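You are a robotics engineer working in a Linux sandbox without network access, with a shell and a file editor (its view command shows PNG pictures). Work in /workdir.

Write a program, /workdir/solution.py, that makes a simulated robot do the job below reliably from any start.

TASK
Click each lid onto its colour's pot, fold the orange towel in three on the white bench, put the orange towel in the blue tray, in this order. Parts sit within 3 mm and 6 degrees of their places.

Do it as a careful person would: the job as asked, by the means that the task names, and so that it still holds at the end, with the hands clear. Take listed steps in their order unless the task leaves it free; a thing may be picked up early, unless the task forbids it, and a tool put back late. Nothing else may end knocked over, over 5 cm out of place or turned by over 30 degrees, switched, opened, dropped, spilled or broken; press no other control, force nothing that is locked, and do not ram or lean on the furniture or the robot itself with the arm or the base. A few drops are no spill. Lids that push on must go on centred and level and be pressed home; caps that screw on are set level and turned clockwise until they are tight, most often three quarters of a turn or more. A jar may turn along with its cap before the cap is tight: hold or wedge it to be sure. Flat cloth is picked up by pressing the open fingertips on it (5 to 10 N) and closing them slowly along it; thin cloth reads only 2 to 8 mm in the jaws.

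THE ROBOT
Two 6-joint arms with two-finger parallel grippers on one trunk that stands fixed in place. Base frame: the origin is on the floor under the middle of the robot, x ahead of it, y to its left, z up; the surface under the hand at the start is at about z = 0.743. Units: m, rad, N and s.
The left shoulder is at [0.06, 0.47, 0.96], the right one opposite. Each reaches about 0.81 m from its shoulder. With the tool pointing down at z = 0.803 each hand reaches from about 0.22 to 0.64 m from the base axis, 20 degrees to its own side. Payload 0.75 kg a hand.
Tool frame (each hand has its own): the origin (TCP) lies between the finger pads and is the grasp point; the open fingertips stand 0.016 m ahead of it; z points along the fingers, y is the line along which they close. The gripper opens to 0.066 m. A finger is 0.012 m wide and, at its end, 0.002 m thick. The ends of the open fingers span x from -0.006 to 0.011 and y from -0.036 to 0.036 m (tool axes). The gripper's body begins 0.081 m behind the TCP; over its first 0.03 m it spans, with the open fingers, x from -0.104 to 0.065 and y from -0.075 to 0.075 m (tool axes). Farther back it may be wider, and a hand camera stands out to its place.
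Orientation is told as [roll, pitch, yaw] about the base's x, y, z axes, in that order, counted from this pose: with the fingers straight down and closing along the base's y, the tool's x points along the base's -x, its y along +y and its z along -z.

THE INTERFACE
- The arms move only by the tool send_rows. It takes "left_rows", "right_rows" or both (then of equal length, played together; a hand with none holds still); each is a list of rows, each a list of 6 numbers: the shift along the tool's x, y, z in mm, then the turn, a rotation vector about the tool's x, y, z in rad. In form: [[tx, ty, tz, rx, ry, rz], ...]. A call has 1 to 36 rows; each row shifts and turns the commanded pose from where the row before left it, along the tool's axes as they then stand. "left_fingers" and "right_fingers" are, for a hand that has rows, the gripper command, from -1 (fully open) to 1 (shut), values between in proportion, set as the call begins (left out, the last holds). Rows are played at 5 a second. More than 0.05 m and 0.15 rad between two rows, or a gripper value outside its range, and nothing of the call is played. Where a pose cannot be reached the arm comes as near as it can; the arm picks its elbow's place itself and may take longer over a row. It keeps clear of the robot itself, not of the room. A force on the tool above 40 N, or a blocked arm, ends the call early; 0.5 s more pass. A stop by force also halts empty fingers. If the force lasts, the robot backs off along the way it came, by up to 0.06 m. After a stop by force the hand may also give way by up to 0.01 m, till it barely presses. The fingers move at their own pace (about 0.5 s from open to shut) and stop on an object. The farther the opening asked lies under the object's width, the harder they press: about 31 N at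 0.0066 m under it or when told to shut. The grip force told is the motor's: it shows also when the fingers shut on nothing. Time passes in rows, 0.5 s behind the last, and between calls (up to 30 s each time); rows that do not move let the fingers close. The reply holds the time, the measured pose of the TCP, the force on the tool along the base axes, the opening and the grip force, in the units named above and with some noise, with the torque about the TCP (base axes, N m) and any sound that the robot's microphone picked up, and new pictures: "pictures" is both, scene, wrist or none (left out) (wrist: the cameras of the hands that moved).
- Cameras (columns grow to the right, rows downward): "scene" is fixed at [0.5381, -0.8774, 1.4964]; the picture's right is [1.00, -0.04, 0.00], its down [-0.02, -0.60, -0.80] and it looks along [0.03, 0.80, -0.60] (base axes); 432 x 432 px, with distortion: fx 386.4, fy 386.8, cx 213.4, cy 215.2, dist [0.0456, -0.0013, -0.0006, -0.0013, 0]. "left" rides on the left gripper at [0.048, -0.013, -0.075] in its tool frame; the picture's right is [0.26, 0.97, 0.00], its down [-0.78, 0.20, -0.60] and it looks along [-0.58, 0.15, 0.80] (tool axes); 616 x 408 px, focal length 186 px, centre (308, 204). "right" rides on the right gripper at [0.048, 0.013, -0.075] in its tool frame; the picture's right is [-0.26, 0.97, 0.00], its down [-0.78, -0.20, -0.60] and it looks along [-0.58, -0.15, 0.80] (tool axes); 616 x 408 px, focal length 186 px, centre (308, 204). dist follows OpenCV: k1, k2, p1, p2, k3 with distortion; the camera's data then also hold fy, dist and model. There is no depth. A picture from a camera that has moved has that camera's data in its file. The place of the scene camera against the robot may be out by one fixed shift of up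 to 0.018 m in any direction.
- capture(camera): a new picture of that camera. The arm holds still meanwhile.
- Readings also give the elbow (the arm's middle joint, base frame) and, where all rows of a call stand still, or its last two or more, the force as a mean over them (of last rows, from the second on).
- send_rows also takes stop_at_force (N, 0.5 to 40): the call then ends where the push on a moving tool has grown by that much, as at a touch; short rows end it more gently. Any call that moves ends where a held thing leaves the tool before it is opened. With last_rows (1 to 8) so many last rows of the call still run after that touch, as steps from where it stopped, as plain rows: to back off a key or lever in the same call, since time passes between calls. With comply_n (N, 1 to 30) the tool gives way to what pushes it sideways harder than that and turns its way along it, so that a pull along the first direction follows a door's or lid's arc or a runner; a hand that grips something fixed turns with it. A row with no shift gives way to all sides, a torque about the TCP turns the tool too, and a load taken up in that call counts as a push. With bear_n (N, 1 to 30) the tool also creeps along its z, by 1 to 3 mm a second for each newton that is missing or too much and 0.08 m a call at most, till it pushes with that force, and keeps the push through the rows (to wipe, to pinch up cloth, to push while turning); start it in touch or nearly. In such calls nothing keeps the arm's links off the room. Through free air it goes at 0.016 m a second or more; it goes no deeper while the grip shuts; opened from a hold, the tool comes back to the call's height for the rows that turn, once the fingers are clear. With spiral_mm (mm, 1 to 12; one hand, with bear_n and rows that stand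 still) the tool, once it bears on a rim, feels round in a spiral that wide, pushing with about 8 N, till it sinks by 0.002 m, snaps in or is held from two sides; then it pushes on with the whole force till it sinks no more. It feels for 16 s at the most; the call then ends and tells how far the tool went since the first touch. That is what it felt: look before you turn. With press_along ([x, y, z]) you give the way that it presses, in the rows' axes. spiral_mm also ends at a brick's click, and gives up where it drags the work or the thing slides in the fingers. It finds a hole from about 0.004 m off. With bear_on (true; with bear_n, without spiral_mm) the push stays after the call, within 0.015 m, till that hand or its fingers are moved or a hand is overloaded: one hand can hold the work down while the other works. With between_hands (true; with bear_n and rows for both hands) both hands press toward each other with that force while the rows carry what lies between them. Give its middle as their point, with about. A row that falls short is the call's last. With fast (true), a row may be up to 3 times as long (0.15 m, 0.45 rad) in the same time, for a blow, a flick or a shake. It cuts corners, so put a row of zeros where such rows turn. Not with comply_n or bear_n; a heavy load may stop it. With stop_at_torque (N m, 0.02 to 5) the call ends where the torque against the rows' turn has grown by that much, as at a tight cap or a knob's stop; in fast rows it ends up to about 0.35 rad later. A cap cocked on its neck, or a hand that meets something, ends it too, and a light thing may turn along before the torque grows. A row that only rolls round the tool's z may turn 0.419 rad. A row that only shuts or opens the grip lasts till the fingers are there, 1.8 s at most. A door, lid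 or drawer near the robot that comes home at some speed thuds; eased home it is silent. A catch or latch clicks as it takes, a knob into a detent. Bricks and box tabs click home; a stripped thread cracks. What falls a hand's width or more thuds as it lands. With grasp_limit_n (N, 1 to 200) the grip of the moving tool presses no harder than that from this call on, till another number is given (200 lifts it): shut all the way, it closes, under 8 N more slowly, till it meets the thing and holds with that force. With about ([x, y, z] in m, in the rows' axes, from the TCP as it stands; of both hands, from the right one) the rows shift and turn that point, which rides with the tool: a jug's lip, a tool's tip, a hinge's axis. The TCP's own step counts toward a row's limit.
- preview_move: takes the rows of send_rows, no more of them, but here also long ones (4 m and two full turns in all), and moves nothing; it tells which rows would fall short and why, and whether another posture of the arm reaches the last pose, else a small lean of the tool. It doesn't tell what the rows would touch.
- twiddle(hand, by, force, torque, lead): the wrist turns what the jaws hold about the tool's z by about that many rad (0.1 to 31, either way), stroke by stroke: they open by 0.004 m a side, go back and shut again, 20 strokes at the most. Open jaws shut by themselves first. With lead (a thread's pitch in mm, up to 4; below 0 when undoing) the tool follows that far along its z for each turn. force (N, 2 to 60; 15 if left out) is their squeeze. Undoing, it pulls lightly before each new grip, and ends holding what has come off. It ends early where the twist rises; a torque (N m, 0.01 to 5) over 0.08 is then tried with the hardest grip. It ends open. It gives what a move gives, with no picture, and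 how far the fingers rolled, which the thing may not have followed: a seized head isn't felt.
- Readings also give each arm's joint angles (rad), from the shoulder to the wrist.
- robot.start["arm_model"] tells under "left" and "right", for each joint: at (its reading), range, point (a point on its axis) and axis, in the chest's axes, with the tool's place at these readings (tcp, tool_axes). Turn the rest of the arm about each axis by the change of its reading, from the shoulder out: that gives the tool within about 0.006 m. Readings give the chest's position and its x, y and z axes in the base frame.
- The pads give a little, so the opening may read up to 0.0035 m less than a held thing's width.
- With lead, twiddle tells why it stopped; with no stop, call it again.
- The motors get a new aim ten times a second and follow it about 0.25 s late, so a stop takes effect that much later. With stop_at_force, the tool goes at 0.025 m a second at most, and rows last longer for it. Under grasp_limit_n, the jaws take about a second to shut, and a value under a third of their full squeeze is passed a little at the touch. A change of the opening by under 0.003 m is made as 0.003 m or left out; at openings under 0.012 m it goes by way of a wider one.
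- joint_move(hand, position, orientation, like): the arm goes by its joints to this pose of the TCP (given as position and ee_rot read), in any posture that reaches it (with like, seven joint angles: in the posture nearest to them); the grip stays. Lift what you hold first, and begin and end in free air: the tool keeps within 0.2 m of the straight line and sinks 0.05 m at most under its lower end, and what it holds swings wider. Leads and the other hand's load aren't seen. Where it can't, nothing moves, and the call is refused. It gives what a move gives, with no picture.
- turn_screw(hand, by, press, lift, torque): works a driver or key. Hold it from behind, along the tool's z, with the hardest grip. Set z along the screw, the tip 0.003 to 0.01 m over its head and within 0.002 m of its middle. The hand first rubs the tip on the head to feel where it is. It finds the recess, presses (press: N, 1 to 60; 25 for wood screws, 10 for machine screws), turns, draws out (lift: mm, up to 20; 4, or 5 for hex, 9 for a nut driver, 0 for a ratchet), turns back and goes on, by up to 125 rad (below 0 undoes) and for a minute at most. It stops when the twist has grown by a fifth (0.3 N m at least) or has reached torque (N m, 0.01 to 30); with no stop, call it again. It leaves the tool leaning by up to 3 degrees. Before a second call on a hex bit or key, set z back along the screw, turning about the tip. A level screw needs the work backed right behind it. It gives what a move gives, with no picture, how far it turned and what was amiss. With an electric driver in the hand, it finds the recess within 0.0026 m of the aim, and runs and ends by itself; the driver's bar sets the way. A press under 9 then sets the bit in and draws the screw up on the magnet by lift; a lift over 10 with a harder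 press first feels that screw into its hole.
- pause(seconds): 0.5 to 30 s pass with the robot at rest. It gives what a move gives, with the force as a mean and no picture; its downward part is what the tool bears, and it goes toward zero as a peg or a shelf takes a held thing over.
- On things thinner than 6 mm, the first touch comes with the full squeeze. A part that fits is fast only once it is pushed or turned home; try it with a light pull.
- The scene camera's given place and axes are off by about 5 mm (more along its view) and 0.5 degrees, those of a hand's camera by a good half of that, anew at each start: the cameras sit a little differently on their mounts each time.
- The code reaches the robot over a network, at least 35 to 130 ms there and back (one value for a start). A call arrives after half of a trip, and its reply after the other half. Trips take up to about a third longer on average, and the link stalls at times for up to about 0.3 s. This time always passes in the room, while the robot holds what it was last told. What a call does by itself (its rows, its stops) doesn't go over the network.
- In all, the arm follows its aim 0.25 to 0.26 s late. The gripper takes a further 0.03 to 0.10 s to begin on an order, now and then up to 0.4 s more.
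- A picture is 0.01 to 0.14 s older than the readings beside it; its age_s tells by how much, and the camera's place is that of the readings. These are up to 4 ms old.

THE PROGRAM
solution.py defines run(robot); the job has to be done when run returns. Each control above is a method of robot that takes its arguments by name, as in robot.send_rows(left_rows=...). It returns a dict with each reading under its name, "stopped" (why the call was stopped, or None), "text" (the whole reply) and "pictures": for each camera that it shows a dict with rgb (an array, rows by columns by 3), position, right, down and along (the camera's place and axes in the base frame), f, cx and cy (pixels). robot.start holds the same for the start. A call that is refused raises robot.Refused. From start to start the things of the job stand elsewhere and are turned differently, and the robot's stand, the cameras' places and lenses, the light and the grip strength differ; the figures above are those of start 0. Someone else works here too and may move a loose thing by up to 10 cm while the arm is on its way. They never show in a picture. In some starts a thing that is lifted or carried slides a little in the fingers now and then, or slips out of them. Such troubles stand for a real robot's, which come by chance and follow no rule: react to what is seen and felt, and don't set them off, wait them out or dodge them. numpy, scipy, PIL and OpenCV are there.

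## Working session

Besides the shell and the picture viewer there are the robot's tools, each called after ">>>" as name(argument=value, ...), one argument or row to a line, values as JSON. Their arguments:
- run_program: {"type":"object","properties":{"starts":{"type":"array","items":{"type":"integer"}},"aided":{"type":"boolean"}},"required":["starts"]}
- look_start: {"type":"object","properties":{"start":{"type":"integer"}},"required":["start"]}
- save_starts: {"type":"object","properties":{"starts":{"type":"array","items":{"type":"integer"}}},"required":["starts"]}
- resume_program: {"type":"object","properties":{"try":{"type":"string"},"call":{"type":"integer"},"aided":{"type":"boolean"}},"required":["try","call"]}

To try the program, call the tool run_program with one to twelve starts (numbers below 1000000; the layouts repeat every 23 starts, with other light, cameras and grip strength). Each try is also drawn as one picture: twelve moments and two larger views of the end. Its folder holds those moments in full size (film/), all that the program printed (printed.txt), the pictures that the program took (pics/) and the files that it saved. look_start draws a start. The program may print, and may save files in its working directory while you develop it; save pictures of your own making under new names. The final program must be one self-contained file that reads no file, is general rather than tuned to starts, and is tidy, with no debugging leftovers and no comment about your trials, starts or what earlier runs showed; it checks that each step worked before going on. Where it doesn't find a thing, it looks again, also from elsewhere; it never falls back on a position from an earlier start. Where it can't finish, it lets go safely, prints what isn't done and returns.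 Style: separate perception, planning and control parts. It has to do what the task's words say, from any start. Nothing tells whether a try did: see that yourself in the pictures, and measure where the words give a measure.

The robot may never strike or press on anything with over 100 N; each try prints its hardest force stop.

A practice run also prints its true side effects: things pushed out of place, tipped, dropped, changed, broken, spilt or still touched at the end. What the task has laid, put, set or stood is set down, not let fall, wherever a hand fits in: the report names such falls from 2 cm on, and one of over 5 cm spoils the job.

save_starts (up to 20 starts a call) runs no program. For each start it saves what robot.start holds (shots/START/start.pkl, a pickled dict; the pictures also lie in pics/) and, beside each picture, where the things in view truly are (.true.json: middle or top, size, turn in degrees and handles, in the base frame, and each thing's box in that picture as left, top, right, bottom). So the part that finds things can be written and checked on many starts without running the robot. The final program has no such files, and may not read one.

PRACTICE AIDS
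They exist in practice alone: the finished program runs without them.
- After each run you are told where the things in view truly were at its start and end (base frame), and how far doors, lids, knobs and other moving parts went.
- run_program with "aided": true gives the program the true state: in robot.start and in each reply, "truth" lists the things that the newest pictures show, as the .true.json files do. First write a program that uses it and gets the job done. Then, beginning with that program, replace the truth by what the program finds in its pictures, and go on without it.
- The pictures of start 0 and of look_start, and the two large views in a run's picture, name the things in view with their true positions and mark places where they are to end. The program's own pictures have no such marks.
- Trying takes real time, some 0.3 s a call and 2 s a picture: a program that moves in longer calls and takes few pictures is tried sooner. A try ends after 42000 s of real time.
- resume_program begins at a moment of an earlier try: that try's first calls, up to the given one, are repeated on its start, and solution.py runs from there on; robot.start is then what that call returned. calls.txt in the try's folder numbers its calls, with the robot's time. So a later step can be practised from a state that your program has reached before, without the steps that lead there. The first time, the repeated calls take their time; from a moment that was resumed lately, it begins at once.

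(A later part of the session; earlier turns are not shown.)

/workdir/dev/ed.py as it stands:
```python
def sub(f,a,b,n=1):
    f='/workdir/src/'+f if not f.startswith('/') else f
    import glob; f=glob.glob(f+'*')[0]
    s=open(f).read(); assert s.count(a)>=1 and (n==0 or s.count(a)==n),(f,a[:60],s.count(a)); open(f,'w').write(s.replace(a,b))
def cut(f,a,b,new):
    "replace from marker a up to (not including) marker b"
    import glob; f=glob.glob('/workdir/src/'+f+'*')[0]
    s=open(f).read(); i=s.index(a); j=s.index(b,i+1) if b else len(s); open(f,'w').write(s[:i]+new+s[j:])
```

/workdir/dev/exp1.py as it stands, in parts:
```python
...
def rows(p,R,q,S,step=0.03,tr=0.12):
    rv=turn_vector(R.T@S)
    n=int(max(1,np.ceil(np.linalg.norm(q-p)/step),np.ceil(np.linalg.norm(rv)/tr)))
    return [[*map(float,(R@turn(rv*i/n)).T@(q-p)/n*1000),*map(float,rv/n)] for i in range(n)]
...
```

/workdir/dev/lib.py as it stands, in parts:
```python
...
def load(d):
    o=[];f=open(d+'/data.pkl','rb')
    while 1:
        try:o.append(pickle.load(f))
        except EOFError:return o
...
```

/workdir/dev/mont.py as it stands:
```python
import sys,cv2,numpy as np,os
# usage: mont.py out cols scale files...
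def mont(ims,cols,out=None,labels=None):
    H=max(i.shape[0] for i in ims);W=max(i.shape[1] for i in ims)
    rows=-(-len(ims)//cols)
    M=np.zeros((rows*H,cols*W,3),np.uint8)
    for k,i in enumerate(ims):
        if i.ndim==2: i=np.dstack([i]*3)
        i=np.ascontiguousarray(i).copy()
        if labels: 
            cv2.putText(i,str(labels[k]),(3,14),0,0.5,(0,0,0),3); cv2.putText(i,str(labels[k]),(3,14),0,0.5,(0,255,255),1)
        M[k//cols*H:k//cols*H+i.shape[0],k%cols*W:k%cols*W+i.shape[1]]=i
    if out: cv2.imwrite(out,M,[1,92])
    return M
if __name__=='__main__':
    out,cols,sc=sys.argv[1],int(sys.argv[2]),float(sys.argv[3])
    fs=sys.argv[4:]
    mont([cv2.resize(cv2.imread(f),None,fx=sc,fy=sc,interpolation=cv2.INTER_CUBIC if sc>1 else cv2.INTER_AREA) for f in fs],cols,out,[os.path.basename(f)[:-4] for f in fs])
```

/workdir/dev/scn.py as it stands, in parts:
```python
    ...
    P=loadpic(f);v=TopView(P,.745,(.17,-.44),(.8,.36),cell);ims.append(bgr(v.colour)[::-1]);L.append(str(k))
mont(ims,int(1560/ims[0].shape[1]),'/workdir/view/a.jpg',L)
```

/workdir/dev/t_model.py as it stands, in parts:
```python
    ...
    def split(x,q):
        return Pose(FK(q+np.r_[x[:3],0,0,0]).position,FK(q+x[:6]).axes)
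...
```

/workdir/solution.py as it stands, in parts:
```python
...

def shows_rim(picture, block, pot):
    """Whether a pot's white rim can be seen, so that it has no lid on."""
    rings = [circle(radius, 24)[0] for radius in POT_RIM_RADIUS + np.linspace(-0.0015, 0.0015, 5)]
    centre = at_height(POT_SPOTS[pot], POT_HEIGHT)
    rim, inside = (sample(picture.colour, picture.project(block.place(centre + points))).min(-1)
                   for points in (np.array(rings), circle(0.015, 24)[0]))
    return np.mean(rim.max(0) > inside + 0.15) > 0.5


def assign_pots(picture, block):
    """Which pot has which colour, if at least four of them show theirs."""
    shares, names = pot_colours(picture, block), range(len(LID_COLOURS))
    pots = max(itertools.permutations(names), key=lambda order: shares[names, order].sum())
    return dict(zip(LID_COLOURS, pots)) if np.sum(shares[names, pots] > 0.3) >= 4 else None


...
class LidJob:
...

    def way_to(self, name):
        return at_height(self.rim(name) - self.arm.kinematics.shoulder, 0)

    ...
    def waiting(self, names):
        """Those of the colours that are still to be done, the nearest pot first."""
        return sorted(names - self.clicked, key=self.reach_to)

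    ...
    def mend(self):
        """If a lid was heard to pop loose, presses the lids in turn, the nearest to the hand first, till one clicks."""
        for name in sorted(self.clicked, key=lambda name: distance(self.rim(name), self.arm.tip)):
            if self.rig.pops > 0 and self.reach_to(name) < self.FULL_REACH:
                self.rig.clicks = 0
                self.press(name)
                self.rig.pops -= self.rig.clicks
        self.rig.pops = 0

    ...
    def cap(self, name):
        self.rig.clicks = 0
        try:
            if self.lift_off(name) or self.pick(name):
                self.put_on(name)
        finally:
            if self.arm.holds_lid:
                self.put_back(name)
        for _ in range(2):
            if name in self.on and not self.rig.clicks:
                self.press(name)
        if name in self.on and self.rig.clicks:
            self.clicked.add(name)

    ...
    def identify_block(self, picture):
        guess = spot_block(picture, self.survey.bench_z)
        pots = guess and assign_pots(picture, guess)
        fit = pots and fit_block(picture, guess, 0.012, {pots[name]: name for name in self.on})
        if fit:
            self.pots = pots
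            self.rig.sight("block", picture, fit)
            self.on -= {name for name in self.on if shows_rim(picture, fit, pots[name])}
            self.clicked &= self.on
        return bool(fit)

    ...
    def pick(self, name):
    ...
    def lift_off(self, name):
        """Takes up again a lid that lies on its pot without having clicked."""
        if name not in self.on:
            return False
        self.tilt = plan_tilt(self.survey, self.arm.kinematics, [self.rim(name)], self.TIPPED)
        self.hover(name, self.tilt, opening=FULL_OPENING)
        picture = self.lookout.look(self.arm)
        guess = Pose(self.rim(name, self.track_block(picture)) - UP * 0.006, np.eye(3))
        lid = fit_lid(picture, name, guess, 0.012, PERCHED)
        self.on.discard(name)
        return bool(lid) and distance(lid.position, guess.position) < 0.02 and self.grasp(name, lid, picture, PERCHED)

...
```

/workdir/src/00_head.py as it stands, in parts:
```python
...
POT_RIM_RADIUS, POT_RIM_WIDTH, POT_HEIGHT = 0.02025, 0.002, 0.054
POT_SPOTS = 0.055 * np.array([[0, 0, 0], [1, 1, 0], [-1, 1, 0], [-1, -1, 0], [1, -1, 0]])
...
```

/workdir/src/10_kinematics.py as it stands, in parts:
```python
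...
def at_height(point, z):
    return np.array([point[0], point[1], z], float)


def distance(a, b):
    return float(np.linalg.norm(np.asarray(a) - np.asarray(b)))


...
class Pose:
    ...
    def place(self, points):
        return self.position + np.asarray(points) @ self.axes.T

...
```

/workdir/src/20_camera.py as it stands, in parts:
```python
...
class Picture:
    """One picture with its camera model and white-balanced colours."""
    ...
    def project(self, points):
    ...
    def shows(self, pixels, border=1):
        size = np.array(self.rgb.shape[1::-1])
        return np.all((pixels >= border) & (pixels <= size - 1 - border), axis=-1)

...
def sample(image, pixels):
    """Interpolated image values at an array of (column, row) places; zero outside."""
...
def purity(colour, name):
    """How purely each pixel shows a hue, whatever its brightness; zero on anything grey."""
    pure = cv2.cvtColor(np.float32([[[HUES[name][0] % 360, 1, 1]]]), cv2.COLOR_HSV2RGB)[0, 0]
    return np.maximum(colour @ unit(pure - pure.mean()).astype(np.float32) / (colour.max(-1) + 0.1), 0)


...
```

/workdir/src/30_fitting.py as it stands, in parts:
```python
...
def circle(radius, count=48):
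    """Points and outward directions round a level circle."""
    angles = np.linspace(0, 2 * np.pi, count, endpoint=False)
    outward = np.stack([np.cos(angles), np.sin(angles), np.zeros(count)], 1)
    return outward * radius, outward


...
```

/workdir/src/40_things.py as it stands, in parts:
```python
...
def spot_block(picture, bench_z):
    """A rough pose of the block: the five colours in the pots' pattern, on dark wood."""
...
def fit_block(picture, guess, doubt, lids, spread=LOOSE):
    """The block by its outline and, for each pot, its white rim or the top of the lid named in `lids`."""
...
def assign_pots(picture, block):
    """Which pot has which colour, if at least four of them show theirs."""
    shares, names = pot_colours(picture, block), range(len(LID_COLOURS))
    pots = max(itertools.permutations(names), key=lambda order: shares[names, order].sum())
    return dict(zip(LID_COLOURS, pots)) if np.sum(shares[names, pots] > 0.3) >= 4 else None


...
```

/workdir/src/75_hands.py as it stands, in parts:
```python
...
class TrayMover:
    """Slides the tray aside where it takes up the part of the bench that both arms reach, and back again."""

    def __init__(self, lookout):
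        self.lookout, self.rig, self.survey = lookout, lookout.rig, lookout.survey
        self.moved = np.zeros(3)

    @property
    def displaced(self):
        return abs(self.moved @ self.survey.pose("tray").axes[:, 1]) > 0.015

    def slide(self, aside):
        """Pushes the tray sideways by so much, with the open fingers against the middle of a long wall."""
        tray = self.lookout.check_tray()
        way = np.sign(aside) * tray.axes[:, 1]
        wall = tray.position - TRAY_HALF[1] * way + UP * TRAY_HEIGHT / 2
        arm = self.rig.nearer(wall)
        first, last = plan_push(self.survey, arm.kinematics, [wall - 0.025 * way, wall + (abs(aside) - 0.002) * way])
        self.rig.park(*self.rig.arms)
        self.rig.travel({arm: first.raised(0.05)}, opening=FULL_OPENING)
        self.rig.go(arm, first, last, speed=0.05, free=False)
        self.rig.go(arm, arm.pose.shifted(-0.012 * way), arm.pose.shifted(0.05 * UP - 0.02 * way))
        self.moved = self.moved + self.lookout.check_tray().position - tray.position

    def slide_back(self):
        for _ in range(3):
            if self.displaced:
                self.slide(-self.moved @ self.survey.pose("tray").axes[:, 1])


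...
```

```bash
cd /workdir/dev && cat > t_rim.py <<'E'
from lib import *
from multiprocessing import Pool
cv2.setNumThreads(1)
def P_(f,white=None):
    j=json.load(open(f[:-3]+'json'));j['rgb']=cv2.imread(f)[...,::-1];return Picture(j,white)
RAD=np.arange(0.002,0.0301,0.00075)
def one(d):
    w=P_(d+'/pics/000_left.png').white;o=[]
    for f in sorted(glob.glob(d+'/pics/*_left.png'),key=lambda p:int(os.path.basename(p).split('_')[0]))[1:60]:
        j=json.load(open(f[:-3]+'json'))
        if j['position'][2]<.98: continue
        P=P_(f,w);g=spot_block(P,.74)
        if not g or not P.shows(P.project(g.position+circle(.11,24)[0])).all(): continue
        if P.project(g.position+circle(.09,24)[0])[:,1].max()>215: continue
        pots=assign_pots(P,g)
        if not pots: continue
        F=[x for x in (fit_block(P,g,.012,l) for l in ({},{v:k for k,v in pots.items()})) if x]
        if not F: continue
        x=max(F,key=lambda x:x.support.sum())
        o.append((f,w,pots,x.position,x.axes))
    return o
if __name__=='__main__':
    with Pool(2) as p: R=p.map(one,sorted(sum([glob.glob('/workdir/runs/%s_start*'%r) for r in '032 034 035 047 049 052 053 054 060'.split()],[])))
    pickle.dump(R,open('rim.pkl','wb'));print(len(R),sum(map(len,R)))
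E
time python t_rim.py
```

```text
multiprocessing.pool.RemoteTraceback: 
"""
Traceback (most recent call last):
  File "/workdir/dev/t_rim.py", line 8, in one
    w=P_(d+'/pics/000_left.png').white;o=[]
      ~~^^^^^^^^^^^^^^^^^^^^^^^^
  File "/workdir/dev/t_rim.py", line 5, in P_
    j=json.load(open(f[:-3]+'json'));j['rgb']=cv2.imread(f)[...,::-1];return Picture(j,white)
                ~~~~^^^^^^^^^^^^^^^
FileNotFoundError: [Errno 2] No such file or directory: '/workdir/runs/032_start46/pics/000_left.json'
"""

The above exception was the direct cause of the following exception:

Traceback (most recent call last):
  File "/workdir/dev/t_rim.py", line 23, in <module>
    with Pool(2) as p: R=p.map(one,sorted(sum([glob.glob('/workdir/runs/%s_start*'%r) for r in '032 034 035 047 049 052 053 054 060'.split()],[])))
                         ~~~~~^^^^^^^^^^^^^^^^^^^^^^^^^^^^^^^^^^^^^^^^^^^^^^^^^^^^^^^^^^^^^^^^^^^^^^^^^^^^^^^^^^^^^^^^^^^^^^^^^^^^^^^^^^^^^^^^^^^^^
FileNotFoundError: [Errno 2] No such file or directory: '/workdir/runs/032_start46/pics/000_left.json'

real	3m27.841s
user	6m32.163s
sys	0m7.973s
```

```bash
cd /workdir/dev && sed -i "s|^def one(d):|def one(d):\n    if not os.path.exists(d+'/pics/000_left.json'): return []|" t_rim.py && time python t_rim.py
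```

```text
88 441
real	4m25.547s
user	8m11.327s
sys	0m9.164s
```

```bash
cd /workdir/dev && cat > t_rim2.py <<'E'
from t_rim import *
R=pickle.load(open('rim.pkl','rb'));rows=[]
for run in R:
    for f,w,pots,p,a in run:
        P=P_(f,w);B=Pose(p,a);d=distance(p,P.position)
        if d>.66: continue
        for k,v in pots.items():
            c=at_height(POT_SPOTS[v],POT_HEIGHT)
            S=lambda rs:sample(P.colour,P.project(B.place(c+np.array([circle(r,24)[0] for r in rs]))))
            rim=S(POT_RIM_RADIUS+np.linspace(-.0015,.0015,5));ins=S([.015]);mid=S([.012])
            f1=np.mean(rim.min(-1).max(0)>ins.min(-1)[0]+.15)
            r1=S([POT_RIM_RADIUS])
            f2=np.median(purity(r1,k))/np.median(purity(mid,k))
            f3=np.median(r1.min(-1)-mid.min(-1))
            f4=np.median(r1.min(-1)/r1.max(-1)-mid.min(-1)/mid.max(-1))
            rows.append((f,k,d,f1,f2,f3,f4,P.project(B.place(c))))
pickle.dump(rows,open('rim2.pkl','wb'))
im=np.full((1000,1500,3),255,np.uint8);col=dict(red=(0,0,255),yellow=(0,190,220),green=(0,160,0),blue=(255,0,0),purple=(160,0,160))
for i,(lo,hi) in enumerate(((0,1),(0,1.3),(-.1,.9),(-.1,.9))):
    ox,oy=i%2*750,i//2*500
    for t in np.arange(np.ceil(lo*10)/10,hi+.01,.1):
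        y=int(oy+480-460*(t-lo)/(hi-lo));cv2.line(im,(ox+30,y),(ox+740,y),(220,220,220));cv2.putText(im,'%.1f'%t,(ox,y),0,.4,(0,0,0))
    for r in rows: cv2.circle(im,(int(ox+40+(r[2]-.29+np.random.rand()*.01)*1850),int(oy+480-460*(np.clip(r[3+i],lo,hi)-lo)/(hi-lo))),2,col[r[1]],-1)
cv2.imwrite('/workdir/view/a.jpg',im);print(len(rows))
E
python t_rim2.py
```

```text
/workdir/dev/t_rim2.py:15: RuntimeWarning: invalid value encountered in divide
  f4=np.median(r1.min(-1)/r1.max(-1)-mid.min(-1)/mid.max(-1))
/workdir/dev/t_rim2.py:13: RuntimeWarning: invalid value encountered in scalar divide
  f2=np.median(purity(r1,k))/np.median(purity(mid,k))
Traceback (most recent call last):
  File "/workdir/dev/t_rim2.py", line 23, in <module>
    for r in rows: cv2.circle(im,(int(ox+40+(r[2]-.29+np.random.rand()*.01)*1850),int(oy+480-460*(np.clip(r[3+i],lo,hi)-lo)/(hi-lo))),2,col[r[1]],-1)
                                                                                  ~~~^^^^^^^^^^^^^^^^^^^^^^^^^^^^^^^^^^^^^^^^^^^^^^^
ValueError: cannot convert float NaN to integer
```

```bash
cd /workdir/dev && sed -i 's|            rows.append|            if P.shows(P.project(B.place(c+circle(.025,24)[0]))).all(): rows.append|' t_rim2.py && python t_rim2.py 2>&1 | tail -3
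```

```text
    for r in rows: cv2.circle(im,(int(ox+40+(r[2]-.29+np.random.rand()*.01)*1850),int(oy+480-460*(np.clip(r[3+i],lo,hi)-lo)/(hi-lo))),2,col[r[1]],-1)
                                                                                  ~~~^^^^^^^^^^^^^^^^^^^^^^^^^^^^^^^^^^^^^^^^^^^^^^^
ValueError: cannot convert float NaN to integer
```

```bash
cd /workdir/dev && sed -i 's|np.clip(r\[3+i\],lo,hi)|np.clip(np.nan_to_num(r[3+i]),lo,hi)|' t_rim2.py && python t_rim2.py 2>&1 | tail -3
```

```text
/workdir/dev/t_rim2.py:13: RuntimeWarning: invalid value encountered in scalar divide
  f2=np.median(purity(r1,k))/np.median(purity(mid,k))
1386
```

View /workdir/view/a.jpg

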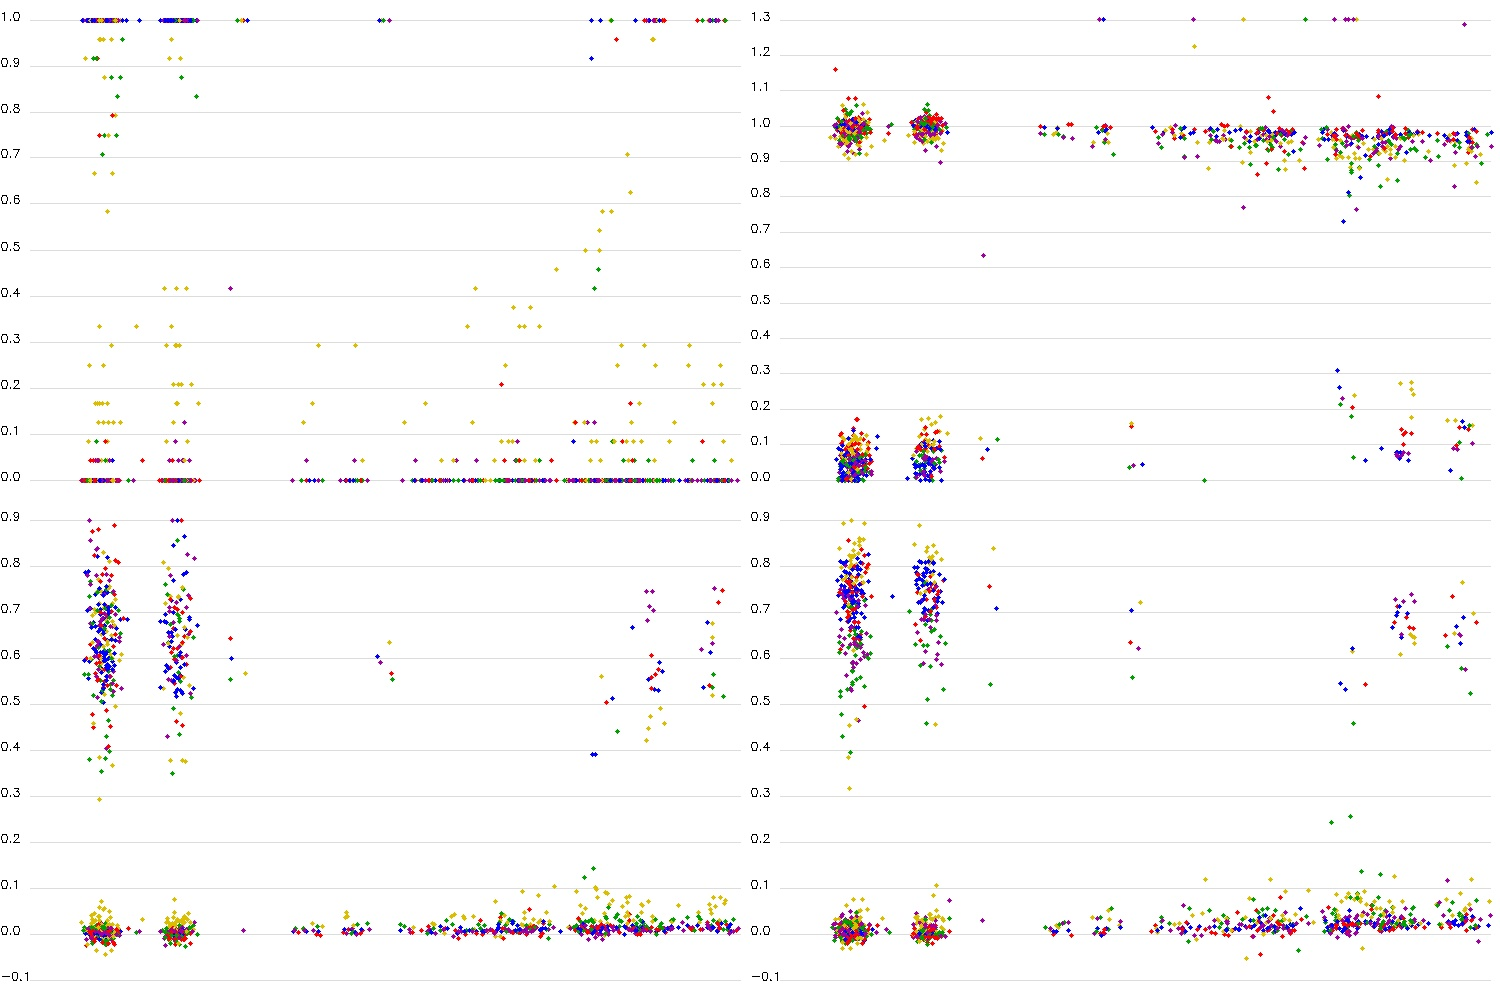

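```bash
cd /workdir/dev && cat ed.py && python - <<'E'
from ed import *
cut('40','def shows_rim','def assign_pots','''def shows_rim(picture, block, pot, name):
    """Whether a pot's white rim can be seen round its colour, so that it has no lid on."""
    rings = at_height(POT_SPOTS[pot], POT_HEIGHT) + [circle(radius, 24)[0] for radius in (POT_RIM_RADIUS, 0.012)]
    rim, inside = np.median(purity(sample(picture.colour, picture.project(block.place(rings))), name), axis=1)
    return rim < 0.5 * inside


''')
sub('70','''            self.on -= {name for name in self.on if shows_rim(picture, fit, pots[name])}
            self.clicked &= self.on
''','''            self.on = {name for name in self.on | self.clicked if not shows_rim(picture, fit, pots[name], name)}
''')
sub('70','''    def way_to(self, name):''','''    @property
    def done(self):
        """The colours whose lids were heard to click and are still seen on their pots."""
        return self.clicked & self.on

    def way_to(self, name):''')
sub('70','sorted(names - self.clicked, key','sorted(names - self.done, key')
sub('70','for name in sorted(self.clicked, key','for name in sorted(self.done, key')
sub('70','''            if self.lift_off(name) or self.pick(name):
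''','''            if self.lift_off(name) or self.pick(name):
                self.clicked.discard(name)
''')
sub('70','''        if name not in self.on:
            return False
        self.tilt''','''        if name not in self.on - self.clicked:
            return False
        self.tilt''')
E
cd .. && ./build.sh final && python dev/lint.py; diff final_060.py solution.py; cat src/75_hands.py
```

```text
def sub(f,a,b,n=1):
    f='/workdir/src/'+f if not f.startswith('/') else f
    import glob; f=glob.glob(f+'*')[0]
    s=open(f).read(); assert s.count(a)>=1 and (n==0 or s.count(a)==n),(f,a[:60],s.count(a)); open(f,'w').write(s.replace(a,b))
def cut(f,a,b,new):
    "replace from marker a up to (not including) marker b"
    import glob; f=glob.glob('/workdir/src/'+f+'*')[0]
    s=open(f).read(); i=s.index(a); j=s.index(b,i+1) if b else len(s); open(f,'w').write(s[:i]+new+s[j:])
634,640c634,638
< def shows_rim(picture, block, pot):
<     """Whether a pot's white rim can be seen, so that it has no lid on."""
<     rings = [circle(radius, 24)[0] for radius in POT_RIM_RADIUS + np.linspace(-0.0015, 0.0015, 5)]
<     centre = at_height(POT_SPOTS[pot], POT_HEIGHT)
<     rim, inside = (sample(picture.colour, picture.project(block.place(centre + points))).min(-1)
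<                    for points in (np.array(rings), circle(0.015, 24)[0]))
<     return np.mean(rim.max(0) > inside + 0.15) > 0.5
---
> def shows_rim(picture, block, pot, name):
>     """Whether a pot's white rim can be seen round its colour, so that it has no lid on."""
>     rings = at_height(POT_SPOTS[pot], POT_HEIGHT) + [circle(radius, 24)[0] for radius in (POT_RIM_RADIUS, 0.012)]
>     rim, inside = np.median(purity(sample(picture.colour, picture.project(block.place(rings))), name), axis=1)
>     return rim < 0.5 * inside
1761a1760,1764
>     @property
>     def done(self):
>         """The colours whose lids were heard to click and are still seen on their pots."""
>         return self.clicked & self.on
> 
1770c1773
<         return sorted(names - self.clicked, key=self.reach_to)
---
>         return sorted(names - self.done, key=self.reach_to)
1815c1818
<         for name in sorted(self.clicked, key=lambda name: distance(self.rim(name), self.arm.tip)):
---
>         for name in sorted(self.done, key=lambda name: distance(self.rim(name), self.arm.tip)):
1830a1834
>                 self.clicked.discard(name)
1868,1869c1872
<             self.on -= {name for name in self.on if shows_rim(picture, fit, pots[name])}
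<             self.clicked &= self.on
---
>             self.on = {name for name in self.on | self.clicked if not shows_rim(picture, fit, pots[name], name)}
1907c1910
<         if name not in self.on:
---
>         if name not in self.on - self.clicked:
# ======================================================================================
# Control: the towel
# ======================================================================================

class ClothHands:
    """Pinches cloth off the bench, carries it and lets go of it, with one hand or with both."""

    PRESS, SPEED = 8.0, 0.14

    def __init__(self, rig):
        self.rig, self.misses = rig, 0

    def perform(self, move):
        """False if the pinch missed."""
        if self.pinch(move):
            self.carry(move)
        return not self.misses

    def pinch(self, move, thickness=0.0):
        """True if each hand has taken hold of cloth of at least this thickness."""
        rig, tools = self.rig, {arm: poses[0] for arm, poses in move.paths.items()}
        rig.park(*rig.arms)
        self.misses += 1
        if not rig.travel({arm: tool.raised(0.025) for arm, tool in tools.items()}, opening=move.width):
            return False
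        tools = {arm: self.line_up(arm, tool, move.pulls[arm]) for arm, tool in tools.items()}
        if self.touch_down(tools):
            rig.grip(tools, 0.0)
        for arm in tools:
            arm.push = np.zeros(3)
        rig.move({arm: [tool.raised(0.025)] for arm, tool in tools.items()})
        if all(arm.holds_cloth and arm.opening > thickness for arm in tools):
            self.misses = 0
        else:
            self.let_go({arm: [tool.raised(0.025), tool.raised(0.08)] for arm, tool in tools.items()})
        return not self.misses

    def line_up(self, arm, tool, pull):
        """The pose for a pinch at a hem, corrected by a look from just above it; it bites deeper after a miss."""
        if pull.inset is None:
            return tool
        inward = direction(pull.line)
        hem = at_height(pull.point - pull.inset * inward, self.rig.survey.bench_z + 0.003)
        deeper = hem_offset(self.rig.hand_picture(arm), hem, inward) + 0.002 * min(self.misses - 1, 2)
        return tool.shifted(deeper * at_height(inward, 0))

    def touch_down(self, tools):
        """Lets the hands sink under a light push till they rest on something; it is firmer after a miss."""
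        for arm in tools:
            arm.push = -UP * (self.PRESS + 3 * min(self.misses - 1, 2))
        heights = {arm: 0.017 for arm in tools}
        for _ in range(6):
            before, lower = heights, {arm: [tool.raised(heights[arm] - 0.0006)] for arm, tool in tools.items()}
            if not self.rig.move(lower, free=False):
                return False
            heights = {arm: max(arm.pose.position[2] - tool.position[2], -0.01) for arm, tool in tools.items()}
            if all(before[arm] - heights[arm] < 0.0015 and before[arm] < 0.017 for arm in tools):
                break
        return True

    def advance(self, move, count):
        """Carries the cloth through the first stops of its way; gives the rest of the move."""
        self.rig.move({arm: poses[1:count + 1] for arm, poses in move.paths.items()}, speed=self.SPEED, free=False)
        return ClothMove(move.pulls, {arm: poses[count - 1:] for arm, poses in move.paths.items()})

    def carry(self, move):
        """Sets the cloth down at the end of its way, also if one of two hands loses it."""
        ways = {arm: poses[1:-2] for arm, poses in move.paths.items()}
        for first in (0, -2):
            if not any(arm.holds_cloth for arm in ways):
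                break
            if self.rig.move({arm: poses[first:] for arm, poses in ways.items()}, speed=self.SPEED, free=False):
                return self.let_go({arm: poses[-2:] for arm, poses in move.paths.items()})
        self.let_go({arm: [arm.pose, arm.pose.raised(0.03)] for arm in ways})

    def let_go(self, ways):
        self.rig.move({arm: poses[:1] for arm, poses in ways.items()}, speed=0.07, opening=FULL_OPENING, free=False)
        self.rig.move({arm: poses[1:] for arm, poses in ways.items()}, speed=0.08)


class TrayMover:
    """Slides the tray aside where it takes up the part of the bench that both arms reach, and back again."""

    def __init__(self, lookout):
        self.lookout, self.rig, self.survey = lookout, lookout.rig, lookout.survey
        self.moved = np.zeros(3)

    @property
    def displaced(self):
        return abs(self.moved @ self.survey.pose("tray").axes[:, 1]) > 0.015

    def slide(self, aside):
        """Pushes the tray sideways by so much, with the open fingers against the middle of a long wall."""
        tray = self.lookout.check_tray()
        way = np.sign(aside) * tray.axes[:, 1]
        wall = tray.position - TRAY_HALF[1] * way + UP * TRAY_HEIGHT / 2
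        arm = self.rig.nearer(wall)
        first, last = plan_push(self.survey, arm.kinematics, [wall - 0.025 * way, wall + (abs(aside) - 0.002) * way])
        self.rig.park(*self.rig.arms)
        self.rig.travel({arm: first.raised(0.05)}, opening=FULL_OPENING)
        self.rig.go(arm, first, last, speed=0.05, free=False)
        self.rig.go(arm, arm.pose.shifted(-0.012 * way), arm.pose.shifted(0.05 * UP - 0.02 * way))
        self.moved = self.moved + self.lookout.check_tray().position - tray.position

    def slide_back(self):
        for _ in range(3):
            if self.displaced:
                self.slide(-self.moved @ self.survey.pose("tray").axes[:, 1])


class TowelJob:
    """Shakes the towel out, folds it like a letter and lays it in the tray; it looks after every move."""

    MOVES, FEASIBLE, SLACK = 170, 2.5, 0.02
    FULL_SPAN = TOWEL_WIDTH - 2 * CORNER_INSET - 0.025

    def __init__(self, lookout):
        self.lookout, self.rig, self.survey = lookout, lookout.rig, lookout.survey
        self.hands, self.arms = ClothHands(self.rig), (self.rig.right, self.rig.left)
        self.shoulders = np.array([arm.kinematics.shoulder[:2] for arm in self.arms])
        self.folds, self.redone = 0, collections.Counter()
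        self.released, self.span_to_beat, self.shifts = None, 0.0, 0

    def run(self):
        tray = TrayMover(self.lookout)
        aside = plan_tray_shift(self.survey, self.shoulders)
        if aside:
            tray.slide(aside)
        try:
            self.fold_and_stow()
        finally:
            tray.slide_back()
        if aside:
            self.fold_and_stow()

    def fold_and_stow(self):
        for _ in range(self.MOVES):
            towel = self.lookout.find_towel(0.003 + 0.004 * self.folds)
            sheet = self.check_folds(towel)
            if not sheet:
                self.spread(towel)
            elif self.folds == 1:
                self.fold(towel, sheet)
            elif towel.lies_in(self.survey.pose("tray")):
                return
            else:
                self.stow(sheet)
        raise Unfinished("the towel could not be " + ("laid in the tray" if self.folds == 2 else "folded"))

    def check_folds(self, towel):
        """The towel's rectangle if the folds made so far are neat; otherwise the folding begins anew."""
        if self.folds:
            stage = (self.folds, towel.touches(self.survey.pose("tray")))
            slack = self.SLACK + 0.002 * min(self.redone[stage], 4)
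            sheet = towel.folded_sheet(self.folds, self.survey.pose("bench").axes[:2, 0], slack)
            if sheet:
                return sheet
            self.redone[stage] += 1
            self.folds, self.span_to_beat = 0, 0.0
        return None

    def plan(self, pulls):
        """One pull goes to either arm; of two, the one that ends farther right goes to the right arm."""
        if len(pulls) == 1:
            return cheapest(plan_pulls(self.survey, {arm: pulls[0]}) for arm in self.arms)
        return plan_pulls(self.survey, dict(zip(self.arms, sorted(pulls, key=lambda pull: pull.way[-1][1]))))

    def spread(self, towel):
        """One move toward a flat towel. Drawn out by one corner it shows the opposite one, drawn out by those two
        it shows its hems, and drawn out by a hem it lies flat."""
        hems = [hold for hold in towel.hems(0.5 if self.released is None else 0.68) if hold.span > self.span_to_beat]
        tips = towel.tips(towel.centre if self.released is None else self.released)[self.hands.misses // 4:]
        for holds in (hems, towel.diagonals(), tips) if self.hands.misses < 3 else (tips,):
            hold, move, folds = self.plan_lay(holds)
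            if move:
                if self.hands.perform(move):
                    self.folds, self.shifts = folds, 0
                    self.released = np.mean([arm.tip[:2] for arm in move.paths], axis=0)
                    self.span_to_beat = min(hold.span + 0.015, self.FULL_SPAN) if holds is hems else 0.0
                return
            if holds and self.shifts < 2:
                return self.shift(towel, holds[0].points)
        self.shift(towel, towel.centre[None])

    def plan_lay(self, holds):
        """The first hold that can be laid out, the move and the number of folds that it makes."""
        bench = self.survey.pose("bench")
        near_hems = [hold for hold in holds if hold.clean and hold.inward[0] @ bench.axes[:2, 0] > 0]
        choices = [(hold, (0,), sag, 1) for hold in near_hems for sag in SAGS[:2]]
        for hold in holds:
            choices += [(hold, (1, 3), SAGS[0], 0)] * (len(hold.points) == 1)
            choices += [(hold, (0,), sag, 0) for sag in SAGS if sag[0] < 0.7 * hold.drop]
        for hold, quarters, sag, folds in choices:
            if quarters == (0,):
                width = max(hold.span + 2 * CORNER_INSET, TOWEL_WIDTH)
                site = plan_site(self.survey, self.shoulders, TOWEL_LENGTH * 2 / 3, width)
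                run_up = BENCH_HALF[0] + bench.local(at_height(site.centre, 0))[0] - site.length / 2 + OVERHANG
            else:
                site, run_up = plan_site(self.survey, self.shoulders, 0.15, hold.drop + 0.02), 0.04
            cost, move = cheapest(self.plan(laying_pulls(hold, site.turned(quarter), run_up, sense, sag, folds))
                                  for quarter in quarters for sense in (1, -1)[:len(hold.points)])
            if cost < self.FEASIBLE:
                return hold, move, folds
        return None, None, 0

    def shift(self, towel, wanted):
        """Slides the towel, or lifts it out of the tray, so that the wanted points of it come within easy reach."""
        shift = plan_shift(self.survey, self.shoulders, towel, wanted)
        height = 0.3 if towel.touches(self.survey.pose("tray")) else 0.02
        best = towel.centre + 0.04 * unit(shift)
        points = [towel.inmost(best + offset[:2]) for offset in [np.zeros(2), *circle(0.08, 6)[0]]]
        plans = [self.plan([shifting_pull(point, point + shift + 0.015 * unit(shift), height)]) for point in points]
        options = [(cost + 5 * distance(point, best), move) for point, (cost, move) in zip(points, plans)]
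        self.hands.perform(cheapest(options)[1])
        self.shifts += 1

    def fold(self, towel, sheet):
        cost, move = self.plan(folding_pulls(towel, sheet))
        if cost > self.FEASIBLE or self.hands.misses > 2:
            self.folds = 0
        elif self.hands.perform(move):
            self.folds = 2

    def stow(self, sheet):
        """Lays the folded towel in the tray, with one more look at the tray when the towel hangs above it."""
        tray = self.lookout.check_tray()
        move = cheapest(self.plan([stowing_pull(sheet, end, tray)]) for end in (-1, 1))[1]
        if self.hands.pinch(move, SEVERAL_LAYERS - 0.0004 * self.hands.misses):
            move = self.hands.advance(move, STOPS_TO_TRAY)
            self.lookout.sight_tray(self.lookout.look())
            moved = span(tray, self.survey.pose("tray")) > 0.015
            self.hands.carry(move.following(tray, self.survey.pose("tray")) if moved else move)
```

```bash
cd /workdir && cp solution.py final_061.py && cd dev && python - <<'E'
from t_rim import *
R=pickle.load(open('rim.pkl','rb'))
for run in R:
    if run and '060_start353' in run[0][0]:
        for f,w,pots,p,a in run:
            P=P_(f,w);print(f[-12:],[k for k,v in pots.items() if shows_rim(P,Pose(p,a),v,k)])
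E
cat ../runs/060_start354/printed.txt | tail
```

```text
007_left.png ['red', 'yellow', 'green', 'blue', 'purple']
021_left.png ['red', 'yellow', 'green', 'blue', 'purple']
132_left.png ['blue', 'purple']
169_left.png ['blue']
185_left.png ['blue']
200_left.png ['blue']
218_left.png ['blue']
244_left.png []
251_left.png []
255_left.png []
257_left.png []
265_left.png []
266_left.png []
270_left.png ['purple']
274_left.png []
276_left.png []
284_left.png []
285_left.png []
289_left.png []
```

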